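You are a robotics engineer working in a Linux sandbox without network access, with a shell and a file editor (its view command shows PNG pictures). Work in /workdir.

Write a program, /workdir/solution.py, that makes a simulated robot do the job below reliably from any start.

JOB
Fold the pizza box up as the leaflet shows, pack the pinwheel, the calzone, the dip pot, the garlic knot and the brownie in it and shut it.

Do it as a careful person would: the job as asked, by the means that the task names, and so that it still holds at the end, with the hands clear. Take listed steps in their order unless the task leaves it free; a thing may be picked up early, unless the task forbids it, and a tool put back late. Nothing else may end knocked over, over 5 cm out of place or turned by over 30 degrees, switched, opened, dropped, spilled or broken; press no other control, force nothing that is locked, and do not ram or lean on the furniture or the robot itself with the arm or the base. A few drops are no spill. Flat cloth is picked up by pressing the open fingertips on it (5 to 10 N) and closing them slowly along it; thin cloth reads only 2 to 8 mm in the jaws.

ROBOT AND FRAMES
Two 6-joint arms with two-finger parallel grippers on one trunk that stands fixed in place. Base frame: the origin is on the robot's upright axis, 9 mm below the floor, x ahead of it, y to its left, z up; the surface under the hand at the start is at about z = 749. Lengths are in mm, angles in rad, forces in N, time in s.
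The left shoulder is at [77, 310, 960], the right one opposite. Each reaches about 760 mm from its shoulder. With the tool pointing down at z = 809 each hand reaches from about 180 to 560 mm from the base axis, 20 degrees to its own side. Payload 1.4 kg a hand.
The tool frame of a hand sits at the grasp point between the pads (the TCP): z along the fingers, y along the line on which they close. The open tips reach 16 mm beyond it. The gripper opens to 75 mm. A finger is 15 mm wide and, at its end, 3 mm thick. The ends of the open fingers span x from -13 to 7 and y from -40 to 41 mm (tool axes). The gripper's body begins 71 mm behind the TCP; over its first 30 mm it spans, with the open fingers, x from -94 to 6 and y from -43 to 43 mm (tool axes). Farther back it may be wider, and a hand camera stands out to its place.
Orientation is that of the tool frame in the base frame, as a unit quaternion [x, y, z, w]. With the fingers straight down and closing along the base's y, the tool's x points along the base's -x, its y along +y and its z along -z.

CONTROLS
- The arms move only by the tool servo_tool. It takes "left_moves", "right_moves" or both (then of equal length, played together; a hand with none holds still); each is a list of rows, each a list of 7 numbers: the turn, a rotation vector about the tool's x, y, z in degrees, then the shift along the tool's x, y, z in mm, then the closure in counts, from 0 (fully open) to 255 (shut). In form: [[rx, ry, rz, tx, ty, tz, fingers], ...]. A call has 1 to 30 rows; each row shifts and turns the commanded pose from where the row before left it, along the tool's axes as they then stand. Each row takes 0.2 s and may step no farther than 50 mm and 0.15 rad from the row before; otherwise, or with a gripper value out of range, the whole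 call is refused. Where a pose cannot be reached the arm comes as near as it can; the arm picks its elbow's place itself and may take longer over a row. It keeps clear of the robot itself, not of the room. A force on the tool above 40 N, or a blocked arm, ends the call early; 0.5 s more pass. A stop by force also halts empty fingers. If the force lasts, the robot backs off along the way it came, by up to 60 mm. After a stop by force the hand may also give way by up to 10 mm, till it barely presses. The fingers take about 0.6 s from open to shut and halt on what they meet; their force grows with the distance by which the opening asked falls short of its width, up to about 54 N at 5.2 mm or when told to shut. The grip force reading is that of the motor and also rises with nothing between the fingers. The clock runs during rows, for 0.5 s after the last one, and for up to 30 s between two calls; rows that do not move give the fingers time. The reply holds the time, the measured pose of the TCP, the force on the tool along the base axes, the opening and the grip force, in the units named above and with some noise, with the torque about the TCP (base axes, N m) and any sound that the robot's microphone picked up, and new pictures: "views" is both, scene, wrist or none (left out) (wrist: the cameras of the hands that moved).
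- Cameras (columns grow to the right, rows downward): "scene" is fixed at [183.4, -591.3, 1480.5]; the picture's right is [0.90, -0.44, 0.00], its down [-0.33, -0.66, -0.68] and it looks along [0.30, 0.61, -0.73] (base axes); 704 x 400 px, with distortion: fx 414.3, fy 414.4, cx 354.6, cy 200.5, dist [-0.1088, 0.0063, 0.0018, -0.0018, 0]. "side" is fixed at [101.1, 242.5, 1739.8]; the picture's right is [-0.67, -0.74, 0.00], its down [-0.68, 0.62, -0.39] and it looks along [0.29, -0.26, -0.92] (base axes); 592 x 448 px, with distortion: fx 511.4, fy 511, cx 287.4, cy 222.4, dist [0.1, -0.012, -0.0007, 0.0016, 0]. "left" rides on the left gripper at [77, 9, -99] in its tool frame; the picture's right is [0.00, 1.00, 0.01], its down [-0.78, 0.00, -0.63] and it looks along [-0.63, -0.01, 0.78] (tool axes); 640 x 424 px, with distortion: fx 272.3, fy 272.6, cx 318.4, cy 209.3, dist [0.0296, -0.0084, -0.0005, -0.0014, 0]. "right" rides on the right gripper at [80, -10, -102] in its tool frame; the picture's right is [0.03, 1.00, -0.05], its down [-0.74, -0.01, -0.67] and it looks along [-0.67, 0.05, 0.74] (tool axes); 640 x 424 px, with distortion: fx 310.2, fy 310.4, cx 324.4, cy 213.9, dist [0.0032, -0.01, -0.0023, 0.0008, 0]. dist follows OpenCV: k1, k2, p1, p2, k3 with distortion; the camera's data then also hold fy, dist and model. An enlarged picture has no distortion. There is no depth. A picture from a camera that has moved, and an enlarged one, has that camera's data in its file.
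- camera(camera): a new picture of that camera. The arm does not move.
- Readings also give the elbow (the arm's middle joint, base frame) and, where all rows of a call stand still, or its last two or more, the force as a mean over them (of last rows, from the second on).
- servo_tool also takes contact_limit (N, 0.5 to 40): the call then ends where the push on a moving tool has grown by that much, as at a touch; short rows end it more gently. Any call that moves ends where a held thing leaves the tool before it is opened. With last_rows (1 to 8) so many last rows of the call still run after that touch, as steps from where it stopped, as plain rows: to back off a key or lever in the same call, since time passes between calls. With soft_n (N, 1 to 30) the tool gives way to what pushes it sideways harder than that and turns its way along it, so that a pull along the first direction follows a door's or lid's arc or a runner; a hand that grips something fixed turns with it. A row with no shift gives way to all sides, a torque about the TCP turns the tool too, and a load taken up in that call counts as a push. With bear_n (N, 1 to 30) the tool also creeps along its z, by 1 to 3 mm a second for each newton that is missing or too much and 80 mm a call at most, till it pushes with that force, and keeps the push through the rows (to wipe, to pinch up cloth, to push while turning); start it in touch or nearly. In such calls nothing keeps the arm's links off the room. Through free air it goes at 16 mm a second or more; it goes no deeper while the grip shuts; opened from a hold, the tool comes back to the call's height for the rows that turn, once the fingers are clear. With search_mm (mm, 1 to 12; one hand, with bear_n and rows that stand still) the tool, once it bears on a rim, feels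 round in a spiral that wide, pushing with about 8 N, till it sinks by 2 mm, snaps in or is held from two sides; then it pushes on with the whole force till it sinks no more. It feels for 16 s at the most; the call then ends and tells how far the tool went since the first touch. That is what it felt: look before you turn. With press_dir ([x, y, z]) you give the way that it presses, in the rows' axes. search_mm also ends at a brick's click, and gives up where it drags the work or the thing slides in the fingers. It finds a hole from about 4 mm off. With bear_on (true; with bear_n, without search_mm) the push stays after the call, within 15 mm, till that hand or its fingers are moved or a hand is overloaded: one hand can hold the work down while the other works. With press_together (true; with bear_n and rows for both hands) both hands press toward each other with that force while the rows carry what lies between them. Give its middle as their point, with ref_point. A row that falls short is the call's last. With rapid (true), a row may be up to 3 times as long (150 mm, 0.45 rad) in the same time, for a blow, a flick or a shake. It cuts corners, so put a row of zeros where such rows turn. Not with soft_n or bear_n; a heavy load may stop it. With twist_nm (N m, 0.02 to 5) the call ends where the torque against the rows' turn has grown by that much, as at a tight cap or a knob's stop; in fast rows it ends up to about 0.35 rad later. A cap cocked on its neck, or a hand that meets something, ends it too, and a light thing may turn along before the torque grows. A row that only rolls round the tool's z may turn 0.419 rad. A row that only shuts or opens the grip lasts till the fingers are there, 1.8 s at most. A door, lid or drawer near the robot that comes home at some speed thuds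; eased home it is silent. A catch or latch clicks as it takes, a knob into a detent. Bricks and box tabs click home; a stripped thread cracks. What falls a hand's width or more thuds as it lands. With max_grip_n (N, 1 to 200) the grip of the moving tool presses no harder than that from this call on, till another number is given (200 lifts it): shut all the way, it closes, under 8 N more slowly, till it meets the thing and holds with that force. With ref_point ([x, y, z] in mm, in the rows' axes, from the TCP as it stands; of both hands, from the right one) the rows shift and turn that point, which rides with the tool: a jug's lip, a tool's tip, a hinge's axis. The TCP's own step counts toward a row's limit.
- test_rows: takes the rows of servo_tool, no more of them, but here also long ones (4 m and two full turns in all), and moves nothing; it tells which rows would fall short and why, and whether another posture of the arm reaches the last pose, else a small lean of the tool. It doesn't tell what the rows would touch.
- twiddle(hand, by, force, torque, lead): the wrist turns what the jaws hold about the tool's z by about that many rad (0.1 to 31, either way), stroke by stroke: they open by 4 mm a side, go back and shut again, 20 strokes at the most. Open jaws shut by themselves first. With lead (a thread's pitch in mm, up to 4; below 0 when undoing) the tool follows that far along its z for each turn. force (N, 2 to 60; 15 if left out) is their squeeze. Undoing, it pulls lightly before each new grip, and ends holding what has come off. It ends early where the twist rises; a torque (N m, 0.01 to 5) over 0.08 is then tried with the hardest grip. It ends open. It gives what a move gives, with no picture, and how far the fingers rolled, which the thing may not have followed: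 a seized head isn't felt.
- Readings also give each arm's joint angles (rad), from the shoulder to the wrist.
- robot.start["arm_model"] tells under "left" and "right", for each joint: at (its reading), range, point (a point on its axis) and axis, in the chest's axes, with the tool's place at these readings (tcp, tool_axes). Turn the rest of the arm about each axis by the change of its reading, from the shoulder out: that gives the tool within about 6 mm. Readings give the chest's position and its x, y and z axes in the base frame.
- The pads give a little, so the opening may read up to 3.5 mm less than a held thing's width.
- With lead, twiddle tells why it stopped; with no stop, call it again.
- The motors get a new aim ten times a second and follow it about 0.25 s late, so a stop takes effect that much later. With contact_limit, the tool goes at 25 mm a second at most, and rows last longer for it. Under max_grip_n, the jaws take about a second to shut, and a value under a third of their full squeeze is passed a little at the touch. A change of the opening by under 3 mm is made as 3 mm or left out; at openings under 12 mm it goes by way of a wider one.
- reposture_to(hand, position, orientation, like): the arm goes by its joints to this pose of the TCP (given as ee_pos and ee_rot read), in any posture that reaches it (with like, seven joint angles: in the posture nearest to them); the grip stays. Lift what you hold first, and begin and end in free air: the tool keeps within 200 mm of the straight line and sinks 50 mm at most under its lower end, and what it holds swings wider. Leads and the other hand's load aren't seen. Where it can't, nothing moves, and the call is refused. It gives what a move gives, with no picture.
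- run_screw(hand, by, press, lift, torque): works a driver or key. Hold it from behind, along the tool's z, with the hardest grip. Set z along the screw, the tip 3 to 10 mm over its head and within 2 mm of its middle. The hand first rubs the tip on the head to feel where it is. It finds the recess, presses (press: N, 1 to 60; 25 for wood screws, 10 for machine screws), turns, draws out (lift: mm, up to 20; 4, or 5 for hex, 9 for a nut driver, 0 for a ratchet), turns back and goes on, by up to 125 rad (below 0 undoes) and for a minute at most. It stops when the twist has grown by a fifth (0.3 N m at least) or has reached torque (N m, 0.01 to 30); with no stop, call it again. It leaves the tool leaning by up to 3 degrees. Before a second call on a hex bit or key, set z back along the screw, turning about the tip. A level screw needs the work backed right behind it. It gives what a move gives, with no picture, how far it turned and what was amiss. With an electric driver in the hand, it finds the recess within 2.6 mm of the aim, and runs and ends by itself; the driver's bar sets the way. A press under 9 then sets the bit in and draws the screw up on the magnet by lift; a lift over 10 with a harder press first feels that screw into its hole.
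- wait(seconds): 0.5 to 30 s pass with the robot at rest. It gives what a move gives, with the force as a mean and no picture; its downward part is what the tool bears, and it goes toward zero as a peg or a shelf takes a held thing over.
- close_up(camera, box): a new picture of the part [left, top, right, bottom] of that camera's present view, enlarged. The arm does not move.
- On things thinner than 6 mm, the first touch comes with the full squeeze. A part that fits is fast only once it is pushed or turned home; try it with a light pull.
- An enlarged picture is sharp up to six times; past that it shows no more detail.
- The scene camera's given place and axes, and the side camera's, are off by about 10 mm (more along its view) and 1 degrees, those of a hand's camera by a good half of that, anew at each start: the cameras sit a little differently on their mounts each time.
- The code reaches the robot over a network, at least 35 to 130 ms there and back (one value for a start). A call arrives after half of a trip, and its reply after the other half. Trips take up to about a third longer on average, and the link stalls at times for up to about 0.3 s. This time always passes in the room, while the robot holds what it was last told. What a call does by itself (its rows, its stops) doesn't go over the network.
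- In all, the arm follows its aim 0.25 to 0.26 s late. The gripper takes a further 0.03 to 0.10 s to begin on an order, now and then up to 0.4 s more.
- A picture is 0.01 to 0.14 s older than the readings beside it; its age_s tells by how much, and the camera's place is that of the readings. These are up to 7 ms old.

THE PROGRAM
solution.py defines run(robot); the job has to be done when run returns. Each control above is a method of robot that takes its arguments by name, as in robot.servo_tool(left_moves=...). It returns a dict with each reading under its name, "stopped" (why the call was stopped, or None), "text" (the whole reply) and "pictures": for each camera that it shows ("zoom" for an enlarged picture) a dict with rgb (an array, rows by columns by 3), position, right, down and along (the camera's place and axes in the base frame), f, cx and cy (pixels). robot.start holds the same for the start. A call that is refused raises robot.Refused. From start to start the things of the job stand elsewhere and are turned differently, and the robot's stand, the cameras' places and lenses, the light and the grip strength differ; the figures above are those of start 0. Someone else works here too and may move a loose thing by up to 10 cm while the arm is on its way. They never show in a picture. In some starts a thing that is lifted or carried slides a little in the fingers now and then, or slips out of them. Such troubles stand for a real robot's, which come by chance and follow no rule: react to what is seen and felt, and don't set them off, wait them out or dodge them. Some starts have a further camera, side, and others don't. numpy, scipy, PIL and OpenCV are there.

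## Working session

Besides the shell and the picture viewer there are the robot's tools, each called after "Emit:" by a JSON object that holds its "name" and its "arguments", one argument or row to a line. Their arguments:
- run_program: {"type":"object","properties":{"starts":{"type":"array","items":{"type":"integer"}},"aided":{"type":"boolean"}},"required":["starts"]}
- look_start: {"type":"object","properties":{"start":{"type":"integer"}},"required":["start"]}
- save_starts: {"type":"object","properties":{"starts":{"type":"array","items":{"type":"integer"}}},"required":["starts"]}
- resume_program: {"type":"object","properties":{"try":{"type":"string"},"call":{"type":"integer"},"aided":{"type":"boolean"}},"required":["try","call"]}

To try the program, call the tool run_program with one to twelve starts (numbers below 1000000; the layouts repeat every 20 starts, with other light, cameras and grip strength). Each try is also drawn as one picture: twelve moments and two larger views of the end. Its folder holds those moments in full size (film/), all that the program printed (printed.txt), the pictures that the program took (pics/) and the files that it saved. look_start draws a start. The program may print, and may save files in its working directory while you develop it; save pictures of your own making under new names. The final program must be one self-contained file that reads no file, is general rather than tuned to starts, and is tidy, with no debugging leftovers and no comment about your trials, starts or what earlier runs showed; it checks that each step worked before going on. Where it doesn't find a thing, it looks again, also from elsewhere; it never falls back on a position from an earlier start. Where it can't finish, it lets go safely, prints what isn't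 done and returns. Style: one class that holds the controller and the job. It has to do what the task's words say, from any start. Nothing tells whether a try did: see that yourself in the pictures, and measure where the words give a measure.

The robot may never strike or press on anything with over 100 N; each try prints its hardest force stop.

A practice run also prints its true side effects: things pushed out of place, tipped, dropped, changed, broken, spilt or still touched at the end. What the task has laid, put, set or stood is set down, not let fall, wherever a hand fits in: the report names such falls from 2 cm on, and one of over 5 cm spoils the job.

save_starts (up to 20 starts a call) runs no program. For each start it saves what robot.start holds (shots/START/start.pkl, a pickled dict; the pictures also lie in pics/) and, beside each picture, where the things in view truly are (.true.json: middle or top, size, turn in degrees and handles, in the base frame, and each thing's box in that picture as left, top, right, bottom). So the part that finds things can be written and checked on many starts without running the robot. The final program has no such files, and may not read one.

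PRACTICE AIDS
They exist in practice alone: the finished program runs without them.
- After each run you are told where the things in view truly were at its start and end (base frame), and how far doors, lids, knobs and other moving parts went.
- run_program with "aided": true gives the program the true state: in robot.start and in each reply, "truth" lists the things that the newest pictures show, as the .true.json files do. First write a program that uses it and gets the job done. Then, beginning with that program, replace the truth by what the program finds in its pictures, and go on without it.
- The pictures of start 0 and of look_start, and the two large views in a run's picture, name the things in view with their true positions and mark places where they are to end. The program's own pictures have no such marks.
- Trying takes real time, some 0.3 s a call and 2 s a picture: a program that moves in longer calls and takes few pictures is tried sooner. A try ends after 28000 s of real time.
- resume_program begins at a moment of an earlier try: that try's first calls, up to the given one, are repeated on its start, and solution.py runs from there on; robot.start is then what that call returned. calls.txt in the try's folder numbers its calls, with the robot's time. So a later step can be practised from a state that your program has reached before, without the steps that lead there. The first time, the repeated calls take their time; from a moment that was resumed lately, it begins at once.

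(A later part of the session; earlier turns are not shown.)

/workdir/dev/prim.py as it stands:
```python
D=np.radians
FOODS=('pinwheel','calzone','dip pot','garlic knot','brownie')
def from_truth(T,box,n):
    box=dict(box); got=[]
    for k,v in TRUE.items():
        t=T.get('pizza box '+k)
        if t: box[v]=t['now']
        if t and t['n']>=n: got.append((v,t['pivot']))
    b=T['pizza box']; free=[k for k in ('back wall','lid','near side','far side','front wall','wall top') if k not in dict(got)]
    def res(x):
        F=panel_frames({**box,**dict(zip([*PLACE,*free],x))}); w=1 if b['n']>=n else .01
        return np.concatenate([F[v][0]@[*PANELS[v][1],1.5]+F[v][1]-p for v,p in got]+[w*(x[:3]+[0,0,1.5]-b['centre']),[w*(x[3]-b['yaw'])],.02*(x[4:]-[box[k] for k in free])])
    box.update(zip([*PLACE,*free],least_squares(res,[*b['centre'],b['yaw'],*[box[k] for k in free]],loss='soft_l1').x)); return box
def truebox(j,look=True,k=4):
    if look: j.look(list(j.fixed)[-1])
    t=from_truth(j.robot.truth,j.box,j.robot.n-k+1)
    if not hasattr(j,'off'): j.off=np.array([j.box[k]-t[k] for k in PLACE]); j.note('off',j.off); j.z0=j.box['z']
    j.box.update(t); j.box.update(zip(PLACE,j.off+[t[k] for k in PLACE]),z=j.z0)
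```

Emit:
{"name": "run_program", "arguments": {
  "starts": [80,81,82,84,85,86,87,88,89,90,92,93]
}}

```text
start 80: the program ran to its end; ended at 1738 s after 1584 calls; force stops 0; side effects: none; picture: runs/079_start80/film.png
truly, at the start (base frame, mm): pizza box middle [368.0, -115.0, 750.0], turned 14.0 degrees; pinwheel middle [584.0, 22.0, 762.0], turned -78.0 degrees; pizza box inside top [367.0, -113.0, 752.0], turned 14.0 degrees; calzone middle [562.0, 102.0, 765.0], turned -93.0 degrees; dip pot middle [540.0, 186.0, 763.0], turned 161.0 degrees; garlic knot middle [577.0, -154.0, 764.0], turned -28.0 degrees; brownie middle [578.0, -53.0, 764.0], turned 168.0 degrees; pizza box left side middle [249.0, -145.0, 750.0], turned to 0.0 degrees (shut 90.0, open 0.0); pizza box back wall middle [336.0, 9.0, 750.0], turned to -0.0 degrees (shut 90.0, open 0.0); pizza box left back ear middle [218.0, -22.0, 750.0], turned to 0.0 degrees (shut 90.0, open 0.0); pizza box front wall middle [400.0, -238.0, 750.0], turned to -0.0 degrees (shut 90.0, open 0.0); pizza box left front ear middle [281.0, -269.0, 750.0], turned to -0.0 degrees (shut 90.0, open 0.0); pizza box right side middle [486.0, -84.0, 750.0], turned to 0.0 degrees (shut 90.0, open 0.0); pizza box wall top middle [407.0, -266.0, 750.0], turned to -0.0 degrees (shut 90.0, open 0.0); pizza box right back ear middle [454.0, 39.0, 750.0], turned to 0.0 degrees (shut 90.0, open 0.0); pizza box lid flap middle [276.0, 240.0, 750.0], turned to 0.0 degrees (shut 90.0, open 0.0)
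truly, at the end (base frame, mm): pizza box middle [380.0, -124.0, 750.0], turned 6.0 degrees; pinwheel middle [425.0, -60.0, 761.0], turned 10.0 degrees; pizza box inside top [380.0, -122.0, 752.0], turned 6.0 degrees; calzone middle [327.0, -80.0, 764.0], turned 31.0 degrees; dip pot middle [331.0, -161.0, 762.0], turned -116.0 degrees; garlic knot middle [446.0, -158.0, 763.0], turned 21.0 degrees; brownie middle [388.0, -131.0, 763.0], turned 115.0 degrees; pizza box left front ear middle [324.0, -229.0, 776.0], turned to 89.6 degrees (shut 90.0, open 0.0)
truly, parts that move: pizza box left side turns from 90 (shut) to 0 (open) degrees: 0 at the start, 0 to 148.5 on the way, 90.2 at the end; pizza box back wall turns from 90 (shut) to 0 (open) degrees: -0 at the start, -1.1 to 90.4 on the way, 87.6 at the end; pizza box left back ear turns from 90 (shut) to 0 (open) degrees: 0 at the start, -35.5 to 158.3 on the way, 90.3 at the end; pizza box front wall turns from 90 (shut) to 0 (open) degrees: -0 at the start, -0.3 to 90.5 on the way, 89.4 at the end; pizza box left front ear turns from 90 (shut) to 0 (open) degrees: -0 at the start, -35.6 to 156 on the way, 89.6 at the end; pizza box right side turns from 90 (shut) to 0 (open) degrees: 0 at the start, 0 to 148.7 on the way, 89.5 at the end; pizza box wall top turns from 90 (shut) to 0 (open) degrees: -0 at the start, -0.1 to 98.4 on the way, 89.9 at the end; pizza box right back ear turns from 90 (shut) to 0 (open) degrees: 0 at the start, -36.2 to 156.8 on the way, 89.5 at the end
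The box is folded, packed and shut.

start 81: the program ran to its end; ended at 1701 s after 1532 calls; force stops 0; side effects: none; picture: runs/079_start81/film.png
truly, at the start (base frame, mm): pizza box middle [339.0, -169.0, 741.0], turned 5.0 degrees; pinwheel middle [559.0, -52.0, 753.0], turned 37.0 degrees; pizza box inside top [338.0, -168.0, 742.0], turned 5.0 degrees; calzone middle [573.0, 32.0, 755.0], turned -120.0 degrees; dip pot middle [563.0, 113.0, 754.0], turned 114.0 degrees; garlic knot middle [559.0, -190.0, 754.0], turned 51.0 degrees; brownie middle [584.0, -114.0, 753.0], turned -158.0 degrees; pizza box lid middle [318.0, 79.0, 741.0], turned to 0.0 degrees (shut 90.0, open 0.0); pizza box lid flap middle [308.0, 196.0, 741.0], turned to 0.0 degrees (shut 90.0, open 0.0); pizza box left lid wing middle [206.0, 73.0, 741.0], turned to 0.0 degrees (shut 90.0, open 0.0); pizza box right lid wing middle [430.0, 92.0, 741.0], turned to 0.0 degrees (shut 90.0, open 0.0); pizza box back wall middle [328.0, -42.0, 741.0], turned to -0.0 degrees (shut 90.0, open 0.0); pizza box front wall middle [349.0, -296.0, 741.0], turned to -0.0 degrees (shut 90.0, open 0.0); pizza box wall top middle [351.0, -325.0, 741.0], turned to -0.0 degrees (shut 90.0, open 0.0); pizza box left back ear middle [207.0, -53.0, 741.0], turned to 0.0 degrees (shut 90.0, open 0.0); pizza box right back ear middle [450.0, -33.0, 741.0], turned to 0.0 degrees (shut 90.0, open 0.0)
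truly, at the end (base frame, mm): pizza box middle [327.0, -232.0, 741.0], turned -9.0 degrees; pinwheel middle [374.0, -291.0, 752.0], turned -92.0 degrees; pizza box inside top [328.0, -230.0, 742.0], turned -9.0 degrees; calzone middle [274.0, -266.0, 755.0], turned 123.0 degrees; dip pot middle [300.0, -170.0, 753.0], turned 141.0 degrees; garlic knot middle [383.0, -182.0, 753.0], turned 33.0 degrees; brownie middle [329.0, -238.0, 753.0], turned 112.0 degrees; pizza box left front ear middle [246.0, -319.0, 766.0], turned to 89.6 degrees (shut 90.0, open 0.0); pizza box wall top middle [313.0, -329.0, 791.0], turned to 92.1 degrees (shut 90.0, open 0.0); pizza box front wall middle [312.0, -333.0, 766.0], turned to 89.5 degrees (shut 90.0, open 0.0); pizza box inner wall middle [313.0, -326.0, 766.0], turned to 88.4 degrees (shut 90.0, open 0.0); pizza box lid flap middle [314.0, -322.0, 765.0], turned to 84.9 degrees (shut 90.0, open 0.0); pizza box right front ear middle [380.0, -339.0, 766.0], turned to 89.6 degrees (shut 90.0, open 0.0); pizza box left side middle [232.0, -218.0, 766.0], turned to 90.1 degrees (shut 90.0, open 0.0); pizza box left lid wing middle [237.0, -215.0, 769.0], turned to 89.4 degrees (shut 90.0, open 0.0)
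truly, parts that move: pizza box lid turns from 90 (shut) to 0 (open) degrees: 0 at the start, -2.6 to 93.5 on the way, 93.5 at the end; pizza box lid flap turns from 90 (shut) to 0 (open) degrees: 0 at the start, -18.6 to 117.6 on the way, 84.9 at the end; pizza box left lid wing turns from 90 (shut) to 0 (open) degrees: 0 at the start, 0 to 154 on the way, 89.4 at the end; pizza box right lid wing turns from 90 (shut) to 0 (open) degrees: 0 at the start, -1.3 to 152.9 on the way, 89.1 at the end; pizza box back wall turns from 90 (shut) to 0 (open) degrees: -0 at the start, -1.4 to 90.5 on the way, 88.1 at the end; pizza box front wall turns from 90 (shut) to 0 (open) degrees: -0 at the start, -0.1 to 90.5 on the way, 89.5 at the end; pizza box wall top turns from 90 (shut) to 0 (open) degrees: -0 at the start, -0 to 98.5 on the way, 92.1 at the end; pizza box left back ear turns from 90 (shut) to 0 (open) degrees: 0 at the start, -51.9 to 154.9 on the way, 89.5 at the end
The box is folded, packed and shut.

start 82: the program ran to its end; ended at 1702 s after 1604 calls; force stops 0; side effects: none; picture: runs/079_start82/film.png
truly, at the start (base frame, mm): pizza box middle [340.0, 48.0, 750.0], turned 16.0 degrees; pinwheel middle [560.0, 58.0, 761.0], turned -17.0 degrees; pizza box inside top [340.0, 49.0, 751.0], turned 16.0 degrees; calzone middle [542.0, 135.0, 764.0], turned -107.0 degrees; dip pot middle [534.0, 264.0, 763.0], turned 129.0 degrees; garlic knot middle [565.0, -23.0, 765.0], turned 177.0 degrees; brownie middle [568.0, -94.0, 763.0], turned 126.0 degrees; pizza box left front ear middle [257.0, -108.0, 750.0], turned to -0.0 degrees (shut 90.0, open 0.0); pizza box wall top middle [382.0, -103.0, 750.0], turned to -0.0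 degrees (shut 90.0, open 0.0); pizza box front wall middle [374.0, -75.0, 750.0], turned to -0.0 degrees (shut 90.0, open 0.0); pizza box right back ear middle [424.0, 203.0, 750.0], turned to 0.0 degrees (shut 90.0, open 0.0); pizza box right lid wing middle [380.0, 321.0, 750.0], turned to 0.0 degrees (shut 90.0, open 0.0); pizza box inner wall middle [390.0, -130.0, 750.0], turned to 0.0 degrees (shut 90.0, open 0.0); pizza box back wall middle [306.0, 170.0, 750.0], turned to -0.0 degrees (shut 90.0, open 0.0); pizza box lid middle [273.0, 288.0, 750.0], turned to 0.0 degrees (shut 90.0, open 0.0); pizza box left side middle [223.0, 15.0, 750.0], turned to 0.0 degrees (shut 90.0, open 0.0)
truly, at the end (base frame, mm): pizza box middle [377.0, -96.0, 750.0], turned 9.0 degrees; pinwheel middle [437.0, -138.0, 760.0], turned 40.0 degrees; pizza box inside top [377.0, -94.0, 751.0], turned 9.0 degrees; calzone middle [323.0, -46.0, 763.0], turned 7.0 degrees; dip pot middle [419.0, -30.0, 762.0], turned 120.0 degrees; garlic knot middle [329.0, -156.0, 764.0], turned 107.0 degrees; brownie middle [369.0, -97.0, 762.0], turned 67.0 degrees; pizza box left front ear middle [327.0, -204.0, 775.0], turned to 89.6 degrees (shut 90.0, open 0.0); pizza box wall top middle [393.0, -193.0, 801.0], turned to 86.7 degrees (shut 90.0, open 0.0); pizza box front wall middle [394.0, -196.0, 775.0], turned to 89.4 degrees (shut 90.0, open 0.0); pizza box inner wall middle [393.0, -189.0, 776.0], turned to 92.5 degrees (shut 90.0, open 0.0); pizza box lid flap middle [392.0, -185.0, 776.0], turned to 86.3 degrees (shut 90.0, open 0.0)
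truly, parts that move: pizza box left front ear turns from 90 (shut) to 0 (open) degrees: -0 at the start, -30.1 to 157 on the way, 89.6 at the end; pizza box wall top turns from 90 (shut) to 0 (open) degrees: -0 at the start, -0 to 98.3 on the way, 86.7 at the end; pizza box front wall turns from 90 (shut) to 0 (open) degrees: -0 at the start, -0.1 to 90.6 on the way, 89.4 at the end; pizza box right back ear turns from 90 (shut) to 0 (open) degrees: 0 at the start, -40 to 155.8 on the way, 89.5 at the end; pizza box right lid wing turns from 90 (shut) to 0 (open) degrees: 0 at the start, 0 to 154.5 on the way, 89.4 at the end; pizza box inner wall turns from 90 (shut) to 0 (open) degrees: 0 at the start, 0 to 110.4 on the way, 92.5 at the end; pizza box back wall turns from 90 (shut) to 0 (open) degrees: -0 at the start, -0.9 to 90.5 on the way, 87.6 at the end; pizza box lid turns from 90 (shut) to 0 (open) degrees: 0 at the start, -2.2 to 93.5 on the way, 93.4 at the end
The box is folded, packed and shut.

start 84: the program ran to its end; ended at 1613 s after 1473 calls; force stops 0; side effects: none; picture: runs/079_start84/film.png
truly, at the start (base frame, mm): pizza box middle [344.0, -75.0, 744.0], turned 3.0 degrees; pinwheel middle [575.0, 39.0, 755.0], turned 5.0 degrees; pizza box inside top [344.0, -73.0, 745.0], turned 3.0 degrees; calzone middle [559.0, -47.0, 757.0], turned -98.0 degrees; dip pot middle [587.0, -143.0, 757.0], turned -87.0 degrees; garlic knot middle [561.0, -227.0, 758.0], turned -171.0 degrees; brownie middle [565.0, -312.0, 758.0], turned -118.0 degrees; pizza box left back ear middle [216.0, 46.0, 744.0], turned to 0.0 degrees (shut 90.0, open 0.0); pizza box back wall middle [338.0, 53.0, 744.0], turned to -0.0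 degrees (shut 90.0, open 0.0); pizza box left lid wing middle [219.0, 172.0, 744.0], turned to 0.0 degrees (shut 90.0, open 0.0); pizza box lid middle [331.0, 174.0, 744.0], turned to -0.0 degrees (shut 90.0, open 0.0); pizza box left side middle [222.0, -81.0, 744.0], turned to 0.0 degrees (shut 90.0, open 0.0); pizza box right back ear middle [460.0, 58.0, 744.0], turned to 0.0 degrees (shut 90.0, open 0.0); pizza box right lid wing middle [443.0, 184.0, 744.0], turned to 0.0 degrees (shut 90.0, open 0.0); pizza box right side middle [466.0, -68.0, 744.0], turned to 0.0 degrees (shut 90.0, open 0.0); pizza box lid flap middle [325.0, 292.0, 744.0], turned to 0.0 degrees (shut 90.0, open 0.0)
truly, at the end (base frame, mm): pizza box middle [358.0, -224.0, 744.0], turned -7.0 degrees; pinwheel middle [316.0, -170.0, 755.0], turned -47.0 degrees; pizza box inside top [358.0, -222.0, 745.0], turned -7.0 degrees; calzone middle [307.0, -267.0, 756.0], turned 147.0 degrees; dip pot middle [408.0, -272.0, 756.0], turned -94.0 degrees; garlic knot middle [408.0, -167.0, 757.0], turned -154.0 degrees; brownie middle [366.0, -213.0, 757.0], turned -126.0 degrees; pizza box wall top middle [346.0, -322.0, 795.0], turned to 88.8 degrees (shut 90.0, open 0.0); pizza box left front ear middle [280.0, -314.0, 770.0], turned to 89.6 degrees (shut 90.0, open 0.0); pizza box front wall middle [346.0, -325.0, 770.0], turned to 89.4 degrees (shut 90.0, open 0.0); pizza box inner wall middle [347.0, -318.0, 770.0], turned to 90.4 degrees (shut 90.0, open 0.0); pizza box lid flap middle [347.0, -314.0, 769.0], turned to 85.9 degrees (shut 90.0, open 0.0); pizza box right front ear middle [413.0, -330.0, 770.0], turned to 89.6 degrees (shut 90.0, open 0.0); pizza box left side middle [262.0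, -213.0, 770.0], turned to 89.6 degrees (shut 90.0, open 0.0); pizza box left lid wing middle [267.0, -209.0, 772.0], turned to 89.5 degrees (shut 90.0, open 0.0); pizza box lid middle [359.0, -217.0, 792.0], turned to 93.8 degrees (shut 90.0, open 0.0)
truly, parts that move: pizza box left back ear turns from 90 (shut) to 0 (open) degrees: 0 at the start, -63.6 to 155.5 on the way, 89.4 at the end; pizza box back wall turns from 90 (shut) to 0 (open) degrees: -0 at the start, -1.4 to 90.5 on the way, 87.6 at the end; pizza box left lid wing turns from 90 (shut) to 0 (open) degrees: 0 at the start, -0.8 to 154.4 on the way, 89.5 at the end; pizza box lid turns from 90 (shut) to 0 (open) degrees: -0 at the start, -3.9 to 93.8 on the way, 93.8 at the end; pizza box left side turns from 90 (shut) to 0 (open) degrees: 0 at the start, 0 to 156.2 on the way, 89.6 at the end; pizza box right back ear turns from 90 (shut) to 0 (open) degrees: 0 at the start, -24.9 to 160.3 on the way, 89.5 at the end; pizza box right lid wing turns from 90 (shut) to 0 (open) degrees: 0 at the start, -0.5 to 154.4 on the way, 89.5 at the end; pizza box right side turns from 90 (shut) to 0 (open) degrees: 0 at the start, 0 to 145.2 on the way, 89.5 at the end
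The box is folded, packed and shut.

start 85: the program ran to its end; ended at 1688 s after 1550 calls; force stops 0; side effects: none; picture: runs/079_start85/film.png
truly, at the start (base frame, mm): pizza box middle [319.0, -13.0, 743.0], turned 2.0 degrees; pinwheel middle [537.0, 182.0, 755.0], turned -94.0 degrees; pizza box inside top [319.0, -11.0, 745.0], turned 2.0 degrees; calzone middle [544.0, 102.0, 758.0], turned 160.0 degrees; dip pot middle [545.0, -138.0, 756.0], turned 140.0 degrees; garlic knot middle [526.0, -40.0, 759.0], turned 19.0 degrees; brownie middle [557.0, 39.0, 758.0], turned 166.0 degrees; pizza box left front ear middle [203.0, -145.0, 743.0], turned to -0.0 degrees (shut 90.0, open 0.0); pizza box front wall middle [324.0, -140.0, 743.0], turned to -0.0 degrees (shut 90.0, open 0.0); pizza box left side middle [197.0, -18.0, 743.0], turned to 0.0 degrees (shut 90.0, open 0.0); pizza box wall top middle [326.0, -169.0, 743.0], turned to -0.0 degrees (shut 90.0, open 0.0); pizza box inner wall middle [327.0, -197.0, 743.0], turned to 0.0 degrees (shut 90.0, open 0.0); pizza box lid flap middle [304.0, 353.0, 743.0], turned to 0.0 degrees (shut 90.0, open 0.0); pizza box right front ear middle [446.0, -135.0, 743.0], turned to -0.0 degrees (shut 90.0, open 0.0); pizza box right side middle [441.0, -8.0, 743.0], turned to 0.0 degrees (shut 90.0, open 0.0); pizza box left back ear middle [192.0, 109.0, 743.0], turned to 0.0 degrees (shut 90.0, open 0.0)
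truly, at the end (base frame, mm): pizza box middle [372.0, -121.0, 743.0], turned 10.0 degrees; pinwheel middle [306.0, -75.0, 755.0], turned -5.0 degrees; pizza box inside top [371.0, -119.0, 745.0], turned 10.0 degrees; calzone middle [331.0, -172.0, 757.0], turned 134.0 degrees; dip pot middle [424.0, -157.0, 755.0], turned -28.0 degrees; garlic knot middle [422.0, -58.0, 758.0], turned 57.0 degrees; brownie middle [375.0, -115.0, 757.0], turned 101.0 degrees; dinner fork middle [406.0, -753.0, 714.0], turned 5.0 degrees; pizza box left front ear middle [323.0, -230.0, 769.0], turned to 89.6 degrees (shut 90.0, open 0.0)
truly, parts that move: pizza box left front ear turns from 90 (shut) to 0 (open) degrees: -0 at the start, -35.2 to 158.9 on the way, 89.6 at the end; pizza box front wall turns from 90 (shut) to 0 (open) degrees: -0 at the start, -0 to 90.5 on the way, 89.4 at the end; pizza box left side turns from 90 (shut) to 0 (open) degrees: 0 at the start, 0 to 148.4 on the way, 89.6 at the end; pizza box wall top turns from 90 (shut) to 0 (open) degrees: -0 at the start, -0 to 98.4 on the way, 86.9 at the end; pizza box inner wall turns from 90 (shut) to 0 (open) degrees: 0 at the start, 0 to 103.7 on the way, 92.3 at the end; pizza box lid flap turns from 90 (shut) to 0 (open) degrees: 0 at the start, -21.8 to 127.3 on the way, 85.5 at the end; pizza box right front ear turns from 90 (shut) to 0 (open) degrees: -0 at the start, -27.9 to 155.5 on the way, 89.6 at the end; pizza box right side turns from 90 (shut) to 0 (open) degrees: 0 at the start, 0 to 146.2 on the way, 89.6 at the end
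The box is folded, packed and shut.

start 86: the program ran to its end; ended at 1757 s after 1610 calls; force stops 1, the hardest at 40 N; side effects: none; picture: runs/079_start86/film.png
truly, at the start (base frame, mm): pizza box middle [322.0, -16.0, 748.0], turned 9.0 degrees; pinwheel middle [603.0, -59.0, 760.0], turned -176.0 degrees; pizza box inside top [322.0, -14.0, 749.0], turned 9.0 degrees; calzone middle [522.0, 191.0, 762.0], turned 177.0 degrees; dip pot middle [556.0, 117.0, 761.0], turned -125.0 degrees; garlic knot middle [558.0, 48.0, 762.0], turned -120.0 degrees; brownie middle [524.0, 278.0, 761.0], turned -74.0 degrees; pizza box front wall middle [343.0, -141.0, 748.0], turned to -0.0 degrees (shut 90.0, open 0.0); pizza box wall top middle [348.0, -170.0, 748.0], turned to -0.0 degrees (shut 90.0, open 0.0); pizza box inner wall middle [352.0, -198.0, 748.0], turned to 0.0 degrees (shut 90.0, open 0.0); pizza box left front ear middle [222.0, -162.0, 748.0], turned to -0.0 degrees (shut 90.0, open 0.0); pizza box left side middle [201.0, -36.0, 748.0], turned to 0.0 degrees (shut 90.0, open 0.0); pizza box right front ear middle [463.0, -121.0, 748.0], turned to -0.0 degrees (shut 90.0, open 0.0); pizza box right side middle [442.0, 4.0, 748.0], turned to 0.0 degrees (shut 90.0, open 0.0); pizza box back wall middle [301.0, 110.0, 748.0], turned to -0.0 degrees (shut 90.0, open 0.0); pizza box lid flap middle [261.0, 346.0, 748.0], turned to 0.0 degrees (shut 90.0, open 0.0)
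truly, at the end (base frame, mm): pizza box middle [366.0, -135.0, 748.0], turned 9.0 degrees; pinwheel middle [406.0, -73.0, 759.0], turned -127.0 degrees; pizza box inside top [365.0, -133.0, 749.0], turned 9.0 degrees; calzone middle [316.0, -92.0, 761.0], turned 178.0 degrees; dip pot middle [326.0, -187.0, 760.0], turned -149.0 degrees; garlic knot middle [419.0, -167.0, 761.0], turned -96.0 degrees; brownie middle [366.0, -125.0, 760.0], turned -139.0 degrees; pizza box left front ear middle [314.0, -242.0, 773.0], turned to 89.6 degrees (shut 90.0, open 0.0); pizza box wall top middle [381.0, -232.0, 799.0], turned to 84.3 degrees (shut 90.0, open 0.0); pizza box front wall middle [381.0, -235.0, 774.0], turned to 89.5 degrees (shut 90.0, open 0.0); pizza box inner wall middle [380.0, -228.0, 775.0], turned to 95.0 degrees (shut 90.0, open 0.0); pizza box lid flap middle [379.0, -224.0, 773.0], turned to 86.0 degrees (shut 90.0, open 0.0); pizza box right front ear middle [447.0, -222.0, 773.0], turned to 89.6 degrees (shut 90.0, open 0.0); pizza box left side middle [270.0, -149.0, 774.0], turned to 90.4 degrees (shut 90.0, open 0.0); pizza box left lid wing middle [274.0, -145.0, 776.0], turned to 89.3 degrees (shut 90.0, open 0.0)
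truly, parts that move: pizza box front wall turns from 90 (shut) to 0 (open) degrees: -0 at the start, -0.1 to 90.6 on the way, 89.5 at the end; pizza box wall top turns from 90 (shut) to 0 (open) degrees: -0 at the start, -0 to 98.5 on the way, 84.3 at the end; pizza box inner wall turns from 90 (shut) to 0 (open) degrees: 0 at the start, 0 to 110.9 on the way, 95 at the end; pizza box left front ear turns from 90 (shut) to 0 (open) degrees: -0 at the start, -70.1 to 165.6 on the way, 89.6 at the end; pizza box left side turns from 90 (shut) to 0 (open) degrees: 0 at the start, 0 to 158.2 on the way, 90.4 at the end; pizza box right front ear turns from 90 (shut) to 0 (open) degrees: -0 at the start, -27.9 to 150.5 on the way, 89.6 at the end; pizza box right side turns from 90 (shut) to 0 (open) degrees: 0 at the start, 0 to 146.8 on the way, 90.1 at the end; pizza box back wall turns from 90 (shut) to 0 (open) degrees: -0 at the start, -1.7 to 90.4 on the way, 87.6 at the end
The box is folded, packed and shut.

start 87: the program ran to its end; ended at 1937 s after 1612 calls; force stops 2, the hardest at 40 N; side effects: none; picture: runs/079_start87/film.png
truly, at the start (base frame, mm): pizza box middle [386.0, -83.0, 740.0], turned 7.0 degrees; pinwheel middle [600.0, 184.0, 751.0], turned -176.0 degrees; pizza box inside top [386.0, -82.0, 741.0], turned 7.0 degrees; calzone middle [612.0, 118.0, 755.0], turned 172.0 degrees; dip pot middle [587.0, -102.0, 753.0], turned -140.0 degrees; garlic knot middle [599.0, -34.0, 755.0], turned -100.0 degrees; brownie middle [594.0, 47.0, 754.0], turned 64.0 degrees; pizza box lid middle [355.0, 164.0, 740.0], turned to 0.0 degrees (shut 90.0, open 0.0); pizza box lid flap middle [340.0, 280.0, 740.0],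 turned to 0.0 degrees (shut 90.0, open 0.0); pizza box right lid wing middle [466.0, 181.0, 740.0], turned to 0.0 degrees (shut 90.0, open 0.0); pizza box left lid wing middle [243.0, 153.0, 740.0], turned to 0.0 degrees (shut 90.0, open 0.0); pizza box back wall middle [370.0, 43.0, 740.0], turned to -0.0 degrees (shut 90.0, open 0.0); pizza box left side middle [265.0, -99.0, 740.0], turned to 0.0 degrees (shut 90.0, open 0.0); pizza box left front ear middle [281.0, -225.0, 740.0], turned to -0.0 degrees (shut 90.0, open 0.0); pizza box right back ear middle [491.0, 58.0, 740.0], turned to 0.0 degrees (shut 90.0, open 0.0); pizza box left back ear middle [249.0, 27.0, 740.0], turned to 0.0 degrees (shut 90.0, open 0.0)
truly, at the end (base frame, mm): pizza box middle [366.0, -118.0, 740.0], turned 9.0 degrees; pinwheel middle [424.0, -157.0, 750.0], turned -132.0 degrees; pizza box inside top [365.0, -116.0, 741.0], turned 9.0 degrees; calzone middle [325.0, -172.0, 754.0], turned 160.0 degrees; dip pot middle [406.0, -53.0, 752.0], turned -141.0 degrees; garlic knot middle [305.0, -68.0, 754.0], turned 16.0 degrees; brownie middle [361.0, -120.0, 753.0], turned -1.0 degrees; dinner fork middle [393.0, -661.0, 711.0], turned 0.0 degrees; dinner fork middle [392.0, -769.0, 711.0], turned 0.0 degrees
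truly, parts that move: pizza box lid turns from 90 (shut) to 0 (open) degrees: 0 at the start, -2 to 93.4 on the way, 93.4 at the end; pizza box lid flap turns from 90 (shut) to 0 (open) degrees: 0 at the start, -21.3 to 127.8 on the way, 86.4 at the end; pizza box right lid wing turns from 90 (shut) to 0 (open) degrees: 0 at the start, 0 to 155.1 on the way, 89.7 at the end; pizza box left lid wing turns from 90 (shut) to 0 (open) degrees: 0 at the start, 0 to 154.7 on the way, 89.9 at the end; pizza box back wall turns from 90 (shut) to 0 (open) degrees: -0 at the start, -1 to 89.9 on the way, 87.6 at the end; pizza box left side turns from 90 (shut) to 0 (open) degrees: 0 at the start, 0 to 148.9 on the way, 89.6 at the end; pizza box left front ear turns from 90 (shut) to 0 (open) degrees: -0 at the start, -37.1 to 155 on the way, 89.6 at the end; pizza box right back ear turns from 90 (shut) to 0 (open) degrees: 0 at the start, -58.1 to 159.3 on the way, 89.4 at the end
The box is folded, packed and shut.

start 88: the program ran to its end; ended at 1841 s after 1699 calls; force stops 0; side effects: none; picture: runs/079_start88/film.png
truly, at the start (base frame, mm): pizza box middle [290.0, -203.0, 733.0], turned -6.0 degrees; pinwheel middle [522.0, -76.0, 745.0], turned 143.0 degrees; pizza box inside top [290.0, -202.0, 735.0], turned -6.0 degrees; calzone middle [550.0, 113.0, 748.0], turned -36.0 degrees; dip pot middle [543.0, 41.0, 746.0], turned 141.0 degrees; garlic knot middle [513.0, -22.0, 747.0], turned -26.0 degrees; brownie middle [537.0, 228.0, 747.0], turned -3.0 degrees; pizza box right side middle [411.0, -216.0, 733.0], turned to 0.0 degrees (shut 90.0, open 0.0); pizza box right back ear middle [424.0, -90.0, 733.0], turned to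 0.0 degrees (shut 90.0, open 0.0); pizza box back wall middle [303.0, -77.0, 733.0], turned to -0.0 degrees (shut 90.0, open 0.0); pizza box right front ear middle [398.0, -343.0, 733.0], turned to -0.0 degrees (shut 90.0, open 0.0); pizza box right lid wing middle [428.0, 36.0, 733.0], turned to 0.0 degrees (shut 90.0, open 0.0); pizza box front wall middle [276.0, -330.0, 733.0], turned to -0.0 degrees (shut 90.0, open 0.0); pizza box left side middle [168.0, -190.0, 733.0], turned to 0.0 degrees (shut 90.0, open 0.0); pizza box lid middle [316.0, 45.0, 733.0], turned to 0.0 degrees (shut 90.0, open 0.0); pizza box left back ear middle [182.0, -64.0, 733.0], turned to 0.0 degrees (shut 90.0, open 0.0)
truly, at the end (base frame, mm): pizza box middle [356.0, -157.0, 733.0], turned 5.0 degrees; pinwheel middle [295.0, -103.0, 744.0], turned -163.0 degrees; pizza box inside top [356.0, -155.0, 735.0], turned 5.0 degrees; calzone middle [398.0, -101.0, 747.0], turned -21.0 degrees; dip pot middle [309.0, -193.0, 745.0], turned -172.0 degrees; garlic knot middle [423.0, -195.0, 746.0], turned 0.0 degrees; brownie middle [351.0, -141.0, 746.0], turned 140.0 degrees; pizza box left front ear middle [298.0, -260.0, 759.0], turned to 89.6 degrees (shut 90.0, open 0.0); pizza box wall top middle [365.0, -255.0, 784.0], turned to 86.0 degrees (shut 90.0, open 0.0); pizza box front wall middle [365.0, -258.0, 759.0], turned to 89.4 degrees (shut 90.0, open 0.0); pizza box inner wall middle [364.0, -251.0, 760.0], turned to 93.2 degrees (shut 90.0, open 0.0); pizza box lid flap middle [364.0, -246.0, 760.0], turned to 86.4 degrees (shut 90.0, open 0.0); pizza box right front ear middle [432.0, -249.0, 759.0], turned to 89.6 degrees (shut 90.0, open 0.0); pizza box left side middle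 [260.0, -165.0, 759.0], turned to 89.7 degrees (shut 90.0, open 0.0); pizza box left lid wing middle [264.0, -160.0, 762.0], turned to 88.8 degrees (shut 90.0, open 0.0)
truly, parts that move: pizza box right side turns from 90 (shut) to 0 (open) degrees: 0 at the start, 0 to 145.7 on the way, 89.4 at the end; pizza box right back ear turns from 90 (shut) to 0 (open) degrees: 0 at the start, -22.1 to 149.9 on the way, 89.5 at the end; pizza box back wall turns from 90 (shut) to 0 (open) degrees: -0 at the start, -1.1 to 90.5 on the way, 87.6 at the end; pizza box right front ear turns from 90 (shut) to 0 (open) degrees: -0 at the start, -21.7 to 159.6 on the way, 89.6 at the end; pizza box right lid wing turns from 90 (shut) to 0 (open) degrees: 0 at the start, -0.9 to 153.4 on the way, 88.6 at the end; pizza box front wall turns from 90 (shut) to 0 (open) degrees: -0 at the start, -0.3 to 90.6 on the way, 89.4 at the end; pizza box left side turns from 90 (shut) to 0 (open) degrees: 0 at the start, 0 to 140.6 on the way, 89.7 at the end; pizza box lid turns from 90 (shut) to 0 (open) degrees: 0 at the start, -2.3 to 93.3 on the way, 93.3 at the end
The box is folded, packed and shut.

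start 89: the program ran to its end; ended at 1692 s after 1554 calls; force stops 0; side effects: none; picture: runs/079_start89/film.png
truly, at the start (base frame, mm): pizza box middle [328.0, -105.0, 750.0], turned -16.0 degrees; pinwheel middle [569.0, 94.0, 762.0], turned -86.0 degrees; pizza box inside top [328.0, -103.0, 751.0], turned -16.0 degrees; calzone middle [565.0, 13.0, 764.0], turned 128.0 degrees; dip pot middle [566.0, -71.0, 763.0], turned 17.0 degrees; garlic knot middle [534.0, -223.0, 765.0], turned 0.0 degrees; brownie middle [553.0, -143.0, 763.0], turned 127.0 degrees; pizza box right front ear middle [410.0, -261.0, 750.0], turned to -0.0 degrees (shut 90.0, open 0.0); pizza box wall top middle [285.0, -255.0, 750.0], turned to -0.0 degrees (shut 90.0, open 0.0); pizza box inner wall middle [277.0, -282.0, 750.0], turned to 0.0 degrees (shut 90.0, open 0.0); pizza box front wall middle [293.0, -227.0, 750.0], turned to -0.0 degrees (shut 90.0, open 0.0); pizza box right side middle [445.0, -138.0, 750.0], turned to 0.0 degrees (shut 90.0, open 0.0); pizza box left front ear middle [175.0, -194.0, 750.0], turned to -0.0 degrees (shut 90.0, open 0.0); pizza box lid flap middle [428.0, 248.0, 750.0], turned to 0.0 degrees (shut 90.0, open 0.0); pizza box left lid wing middle [289.0, 169.0, 750.0], turned to 0.0 degrees (shut 90.0, open 0.0); pizza box left side middle [210.0, -71.0, 750.0], turned to 0.0 degrees (shut 90.0, open 0.0)
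truly, at the end (base frame, mm): pizza box middle [333.0, -161.0, 750.0], turned -1.0 degrees; pinwheel middle [383.0, -107.0, 761.0], turned -111.0 degrees; pizza box inside top [333.0, -159.0, 751.0], turned -1.0 degrees; calzone middle [282.0, -108.0, 763.0], turned 62.0 degrees; dip pot middle [390.0, -201.0, 762.0], turned -18.0 degrees; garlic knot middle [272.0, -212.0, 764.0], turned 149.0 degrees; brownie middle [320.0, -159.0, 762.0], turned -76.0 degrees; pizza box wall top middle [331.0, -259.0, 801.0], turned to 85.7 degrees (shut 90.0, open 0.0); pizza box left front ear middle [264.0, -258.0, 775.0], turned to 89.6 degrees (shut 90.0, open 0.0); pizza box front wall middle [330.0, -263.0, 775.0], turned to 89.5 degrees (shut 90.0, open 0.0); pizza box inner wall middle [331.0, -256.0, 776.0], turned to 93.9 degrees (shut 90.0, open 0.0); pizza box lid flap middle [331.0, -251.0, 775.0], turned to 85.5 degrees (shut 90.0, open 0.0); pizza box right front ear middle [398.0, -261.0, 775.0], turned to 89.6 degrees (shut 90.0, open 0.0); pizza box left side middle [237.0, -158.0, 775.0], turned to 90.5 degrees (shut 90.0, open 0.0); pizza box left lid wing middle [241.0, -155.0, 778.0], turned to 88.9 degrees (shut 90.0, open 0.0); pizza box lid middle [333.0, -154.0, 799.0], turned to 93.7 degrees (shut 90.0, open 0.0)
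truly, parts that move: pizza box right front ear turns from 90 (shut) to 0 (open) degrees: -0 at the start, -29 to 155.1 on the way, 89.6 at the end; pizza box wall top turns from 90 (shut) to 0 (open) degrees: -0 at the start, -0 to 98.4 on the way, 85.7 at the end; pizza box inner wall turns from 90 (shut) to 0 (open) degrees: 0 at the start, 0 to 110 on the way, 93.9 at the end; pizza box front wall turns from 90 (shut) to 0 (open) degrees: -0 at the start, -0 to 90.6 on the way, 89.5 at the end; pizza box right side turns from 90 (shut) to 0 (open) degrees: 0 at the start, 0 to 147.2 on the way, 89.9 at the end; pizza box left front ear turns from 90 (shut) to 0 (open) degrees: -0 at the start, -69 to 157.9 on the way, 89.6 at the end; pizza box lid flap turns from 90 (shut) to 0 (open) degrees: 0 at the start, -21.4 to 117.8 on the way, 85.5 at the end; pizza box left lid wing turns from 90 (shut) to 0 (open) degrees: 0 at the start, 0 to 153.5 on the way, 88.9 at the end
The box is folded, packed and shut.

start 90: the program ran to its end; ended at 1823 s after 1661 calls; force stops 0; side effects: none; picture: runs/079_start90/film.png
truly, at the start (base frame, mm): pizza box middle [437.0, -101.0, 738.0], turned 6.0 degrees; pinwheel middle [641.0, 40.0, 749.0], turned 118.0 degrees; pizza box inside top [437.0, -99.0, 739.0], turned 6.0 degrees; calzone middle [637.0, 119.0, 751.0], turned -124.0 degrees; dip pot middle [636.0, -41.0, 751.0], turned 35.0 degrees; garlic knot middle [662.0, -129.0, 751.0], turned 130.0 degrees; brownie middle [594.0, 212.0, 750.0], turned -63.0 degrees; pizza box lid flap middle [396.0, 263.0, 738.0], turned to 0.0 degrees (shut 90.0, open 0.0); pizza box left front ear middle [330.0, -241.0, 738.0], turned to -0.0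 degrees (shut 90.0, open 0.0); pizza box inner wall middle [457.0, -285.0, 738.0], turned to 0.0 degrees (shut 90.0, open 0.0); pizza box wall top middle [454.0, -256.0, 738.0], turned to -0.0 degrees (shut 90.0, open 0.0); pizza box front wall middle [451.0, -228.0, 738.0], turned to -0.0 degrees (shut 90.0, open 0.0); pizza box left side middle [315.0, -115.0, 738.0], turned to 0.0 degrees (shut 90.0, open 0.0); pizza box lid middle [409.0, 147.0, 738.0], turned to 0.0 degrees (shut 90.0, open 0.0); pizza box left lid wing middle [297.0, 138.0, 738.0], turned to 0.0 degrees (shut 90.0, open 0.0)
truly, at the end (base frame, mm): pizza box middle [394.0, -94.0, 738.0], turned 10.0 degrees; pinwheel middle [466.0, -141.0, 749.0], turned 150.0 degrees; pizza box inside top [393.0, -93.0, 739.0], turned 10.0 degrees; calzone middle [345.0, -148.0, 751.0], turned 173.0 degrees; dip pot middle [439.0, -31.0, 750.0], turned 38.0 degrees; garlic knot middle [331.0, -49.0, 750.0], turned -116.0 degrees; brownie middle [409.0, -88.0, 749.0], turned -20.0 degrees; pizza box left front ear middle [344.0, -203.0, 763.0], turned to 89.6 degrees (shut 90.0, open 0.0); pizza box wall top middle [411.0, -191.0, 789.0], turned to 85.0 degrees (shut 90.0, open 0.0); pizza box front wall middle [411.0, -195.0, 763.0], turned to 89.5 degrees (shut 90.0, open 0.0); pizza box inner wall middle [410.0, -188.0, 764.0], turned to 94.1 degrees (shut 90.0, open 0.0)
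truly, parts that move: pizza box lid flap turns from 90 (shut) to 0 (open) degrees: 0 at the start, -17.6 to 117.6 on the way, 85.6 at the end; pizza box left front ear turns from 90 (shut) to 0 (open) degrees: -0 at the start, -59.3 to 161.8 on the way, 89.6 at the end; pizza box inner wall turns from 90 (shut) to 0 (open) degrees: 0 at the start, 0 to 111 on the way, 94.1 at the end; pizza box wall top turns from 90 (shut) to 0 (open) degrees: -0 at the start, -0.1 to 98.4 on the way, 85 at the end; pizza box front wall turns from 90 (shut) to 0 (open) degrees: -0 at the start, -0 to 90.6 on the way, 89.5 at the end; pizza box left side turns from 90 (shut) to 0 (open) degrees: 0 at the start, 0 to 154.9 on the way, 89.6 at the end; pizza box lid turns from 90 (shut) to 0 (open) degrees: 0 at the start, -2.8 to 94.2 on the way, 94.2 at the end; pizza box left lid wing turns from 90 (shut) to 0 (open) degrees: 0 at the start, -2.1 to 153.3 on the way, 88 at the end
The box is folded, packed and shut.

start 92: the program ran to its end; ended at 2337 s after 1997 calls; force stops 0; side effects: none; picture: runs/079_start92/film.png
truly, at the start (base frame, mm): pizza box middle [275.0, -63.0, 745.0], turned -4.0 degrees; pinwheel middle [514.0, -85.0, 756.0], turned -29.0 degrees; pizza box inside top [276.0, -61.0, 746.0], turned -4.0 degrees; calzone middle [533.0, -18.0, 758.0], turned 150.0 degrees; dip pot middle [464.0, -151.0, 757.0], turned -106.0 degrees; garlic knot middle [445.0, -217.0, 758.0], turned 126.0 degrees; brownie middle [545.0, 72.0, 757.0], turned -62.0 degrees; pizza box back wall middle [285.0, 64.0, 745.0], turned to -0.0 degrees (shut 90.0, open 0.0); pizza box front wall middle [266.0, -189.0, 745.0], turned to -0.0 degrees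 (shut 90.0, open 0.0); pizza box wall top middle [263.0, -218.0, 745.0], turned to -0.0 degrees (shut 90.0, open 0.0); pizza box inner wall middle [261.0, -247.0, 745.0], turned to 0.0 degrees (shut 90.0, open 0.0); pizza box left back ear middle [164.0, 73.0, 745.0], turned to 0.0 degrees (shut 90.0, open 0.0); pizza box lid middle [295.0, 186.0, 745.0], turned to 0.0 degrees (shut 90.0, open 0.0); pizza box right front ear middle [387.0, -199.0, 745.0], turned to -0.0 degrees (shut 90.0, open 0.0); pizza box right back ear middle [407.0, 54.0, 745.0], turned to 0.0 degrees (shut 90.0, open 0.0); pizza box right side middle [397.0, -72.0, 745.0], turned to 0.0 degrees (shut 90.0, open 0.0)
truly, at the end (base frame, mm): pizza box middle [286.0, -104.0, 745.0], turned 1.0 degrees; pinwheel middle [231.0, -155.0, 756.0], turned 101.0 degrees; pizza box inside top [286.0, -103.0, 746.0], turned 1.0 degrees; calzone middle [338.0, -148.0, 757.0], turned -119.0 degrees; dip pot middle [231.0, -51.0, 756.0], turned -55.0 degrees; garlic knot middle [323.0, -52.0, 757.0], turned -59.0 degrees; brownie middle [285.0, -104.0, 756.0], turned -14.0 degrees; pizza box wall top middle [289.0, -203.0, 796.0], turned to 88.5 degrees (shut 90.0, open 0.0); pizza box left front ear middle [222.0, -204.0, 770.0], turned to 89.6 degrees (shut 90.0, open 0.0); pizza box front wall middle [289.0, -206.0, 770.0], turned to 89.4 degrees (shut 90.0, open 0.0); pizza box inner wall middle [289.0, -199.0, 771.0], turned to 90.7 degrees (shut 90.0, open 0.0); pizza box lid flap middle [289.0, -195.0, 775.0], turned to 87.2 degrees (shut 90.0, open 0.0); pizza box right front ear middle [356.0, -201.0, 771.0], turned to 89.6 degrees (shut 90.0, open 0.0)
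truly, parts that move: pizza box back wall turns from 90 (shut) to 0 (open) degrees: -0 at the start, -1.1 to 90.5 on the way, 87.5 at the end; pizza box front wall turns from 90 (shut) to 0 (open) degrees: -0 at the start, -0 to 90.6 on the way, 89.4 at the end; pizza box wall top turns from 90 (shut) to 0 (open) degrees: -0 at the start, -0 to 98.4 on the way, 88.5 at the end; pizza box inner wall turns from 90 (shut) to 0 (open) degrees: 0 at the start, 0 to 106.1 on the way, 90.7 at the end; pizza box left back ear turns from 90 (shut) to 0 (open) degrees: 0 at the start, -23.3 to 169.1 on the way, 89.5 at the end; pizza box lid turns from 90 (shut) to 0 (open) degrees: 0 at the start, -2.6 to 92.5 on the way, 92.5 at the end; pizza box right front ear turns from 90 (shut) to 0 (open) degrees: -0 at the start, -27.2 to 154.6 on the way, 89.6 at the end; pizza box right back ear turns from 90 (shut) to 0 (open) degrees: 0 at the start, -27.6 to 156.4 on the way, 89.4 at the end
The box is folded, packed and shut.

start 93: the program ran to its end; ended at 1826 s after 1683 calls; force stops 0; side effects: none; picture: runs/079_start93/film.png
truly, at the start (base frame, mm): pizza box middle [389.0, 25.0, 745.0], turned 9.0 degrees; pinwheel middle [646.0, -26.0, 757.0], turned -138.0 degrees; pizza box inside top [389.0, 26.0, 746.0], turned 9.0 degrees; calzone middle [580.0, 199.0, 758.0], turned 164.0 degrees; dip pot middle [587.0, 103.0, 758.0], turned -101.0 degrees; garlic knot middle [634.0, 52.0, 759.0], turned -48.0 degrees; brownie middle [560.0, 283.0, 757.0], turned 170.0 degrees; pizza box left front ear middle [289.0, -121.0, 745.0], turned to -0.0 degrees (shut 90.0, open 0.0); pizza box left side middle [269.0, 5.0, 745.0], turned to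 0.0 degrees (shut 90.0, open 0.0); pizza box front wall middle [409.0, -101.0, 745.0], turned to -0.0 degrees (shut 90.0, open 0.0); pizza box wall top middle [414.0, -130.0, 745.0], turned to -0.0 degrees (shut 90.0, open 0.0); pizza box inner wall middle [418.0, -158.0, 745.0], turned to 0.0 degrees (shut 90.0, open 0.0); pizza box lid flap middle [331.0, 387.0, 745.0], turned to 0.0 degrees (shut 90.0, open 0.0); pizza box left back ear middle [249.0, 131.0, 745.0], turned to 0.0 degrees (shut 90.0, open 0.0); pizza box back wall middle [369.0, 150.0, 745.0], turned to -0.0 degrees (shut 90.0, open 0.0); pizza box right front ear middle [530.0, -82.0, 745.0], turned to -0.0 degrees (shut 90.0, open 0.0)
truly, at the end (base frame, mm): pizza box middle [382.0, -110.0, 745.0], turned 8.0 degrees; pinwheel middle [443.0, -149.0, 756.0], turned -178.0 degrees; pizza box inside top [382.0, -108.0, 746.0], turned 8.0 degrees; calzone middle [326.0, -65.0, 757.0], turned 42.0 degrees; dip pot middle [335.0, -157.0, 757.0], turned -34.0 degrees; garlic knot middle [435.0, -65.0, 758.0], turned -36.0 degrees; brownie middle [389.0, -83.0, 756.0], turned 99.0 degrees; pizza box left front ear middle [329.0, -217.0, 770.0], turned to 89.6 degrees (shut 90.0, open 0.0); pizza box wall top middle [396.0, -207.0, 796.0], turned to 88.7 degrees (shut 90.0, open 0.0); pizza box front wall middle [397.0, -211.0, 770.0], turned to 89.4 degrees (shut 90.0, open 0.0); pizza box inner wall middle [396.0, -203.0, 771.0], turned to 90.5 degrees (shut 90.0, open 0.0); pizza box lid flap middle [395.0, -199.0, 768.0], turned to 85.5 degrees (shut 90.0, open 0.0)
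truly, parts that move: pizza box left front ear turns from 90 (shut) to 0 (open) degrees: -0 at the start, -72.1 to 158.8 on the way, 89.6 at the end; pizza box left side turns from 90 (shut) to 0 (open) degrees: 0 at the start, 0 to 159 on the way, 89.6 at the end; pizza box front wall turns from 90 (shut) to 0 (open) degrees: -0 at the start, -0 to 90.6 on the way, 89.4 at the end; pizza box wall top turns from 90 (shut) to 0 (open) degrees: -0 at the start, -0 to 98.3 on the way, 88.7 at the end; pizza box inner wall turns from 90 (shut) to 0 (open) degrees: 0 at the start, 0 to 106.5 on the way, 90.5 at the end; pizza box lid flap turns from 90 (shut) to 0 (open) degrees: 0 at the start, -19.2 to 127.6 on the way, 85.5 at the end; pizza box left back ear turns from 90 (shut) to 0 (open) degrees: 0 at the start, -72 to 156.5 on the way, 89.5 at the end; pizza box back wall turns from 90 (shut) to 0 (open) degrees: -0 at the start, -1.3 to 90.4 on the way, 87.6 at the end
The box is folded, packed and shut.
```

```bash
cd /workdir && python3 build.py final && python3 dev/lint.py; wc solution.py; cat build.py; ls runs | tail -15
```

```text
unused globals {'_'}
unused methods set() unknown set()
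no doc ['__init__', 'run']
long []
  2141  14924 118984 solution.py
"""build.py EXP [RUN MARK]: dev build.  build.py final: the final program."""
import sys,glob,pickle,base64,zlib,re
src=''.join(open(f).read() for f in sorted(glob.glob('/workdir/src/*.py')))
if sys.argv[1]=='final':
    src=''.join(l for l in src.splitlines(True) if not re.match(r'\s*self\.(note|keep|mark|tr|shot)\(',l))
else:
    st=''
    if len(sys.argv)>2:
        d=sorted(glob.glob(f'/workdir/runs/{sys.argv[2]}*'))[0]; k=[e['state'] for e in pickle.load(open(d+'/log.pkl','rb')) if e['n']==int(sys.argv[3])][0] if sys.argv[3].isdigit() else pickle.load(open(d+'/kept.pkl','rb'))['mark '+sys.argv[3]]
        print('resume',d.split('/')[-1],'call',k['n']); st=base64.b64encode(zlib.compress(pickle.dumps(k))).decode()
    src+=f'\nSTATE={st!r}\n'+open('/workdir/dev/devrun.py').read()+open('/workdir/dev/prim.py').read()+open(f'/workdir/dev/{sys.argv[1]}.py').read()
compile(src,'solution.py','exec'); open('/workdir/solution.py','w').write(src)
078_start78
078_start79
078_start83
079_start80
079_start81
079_start82
079_start84
079_start85
079_start86
079_start87
079_start88
079_start89
079_start90
079_start92
079_start93
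```

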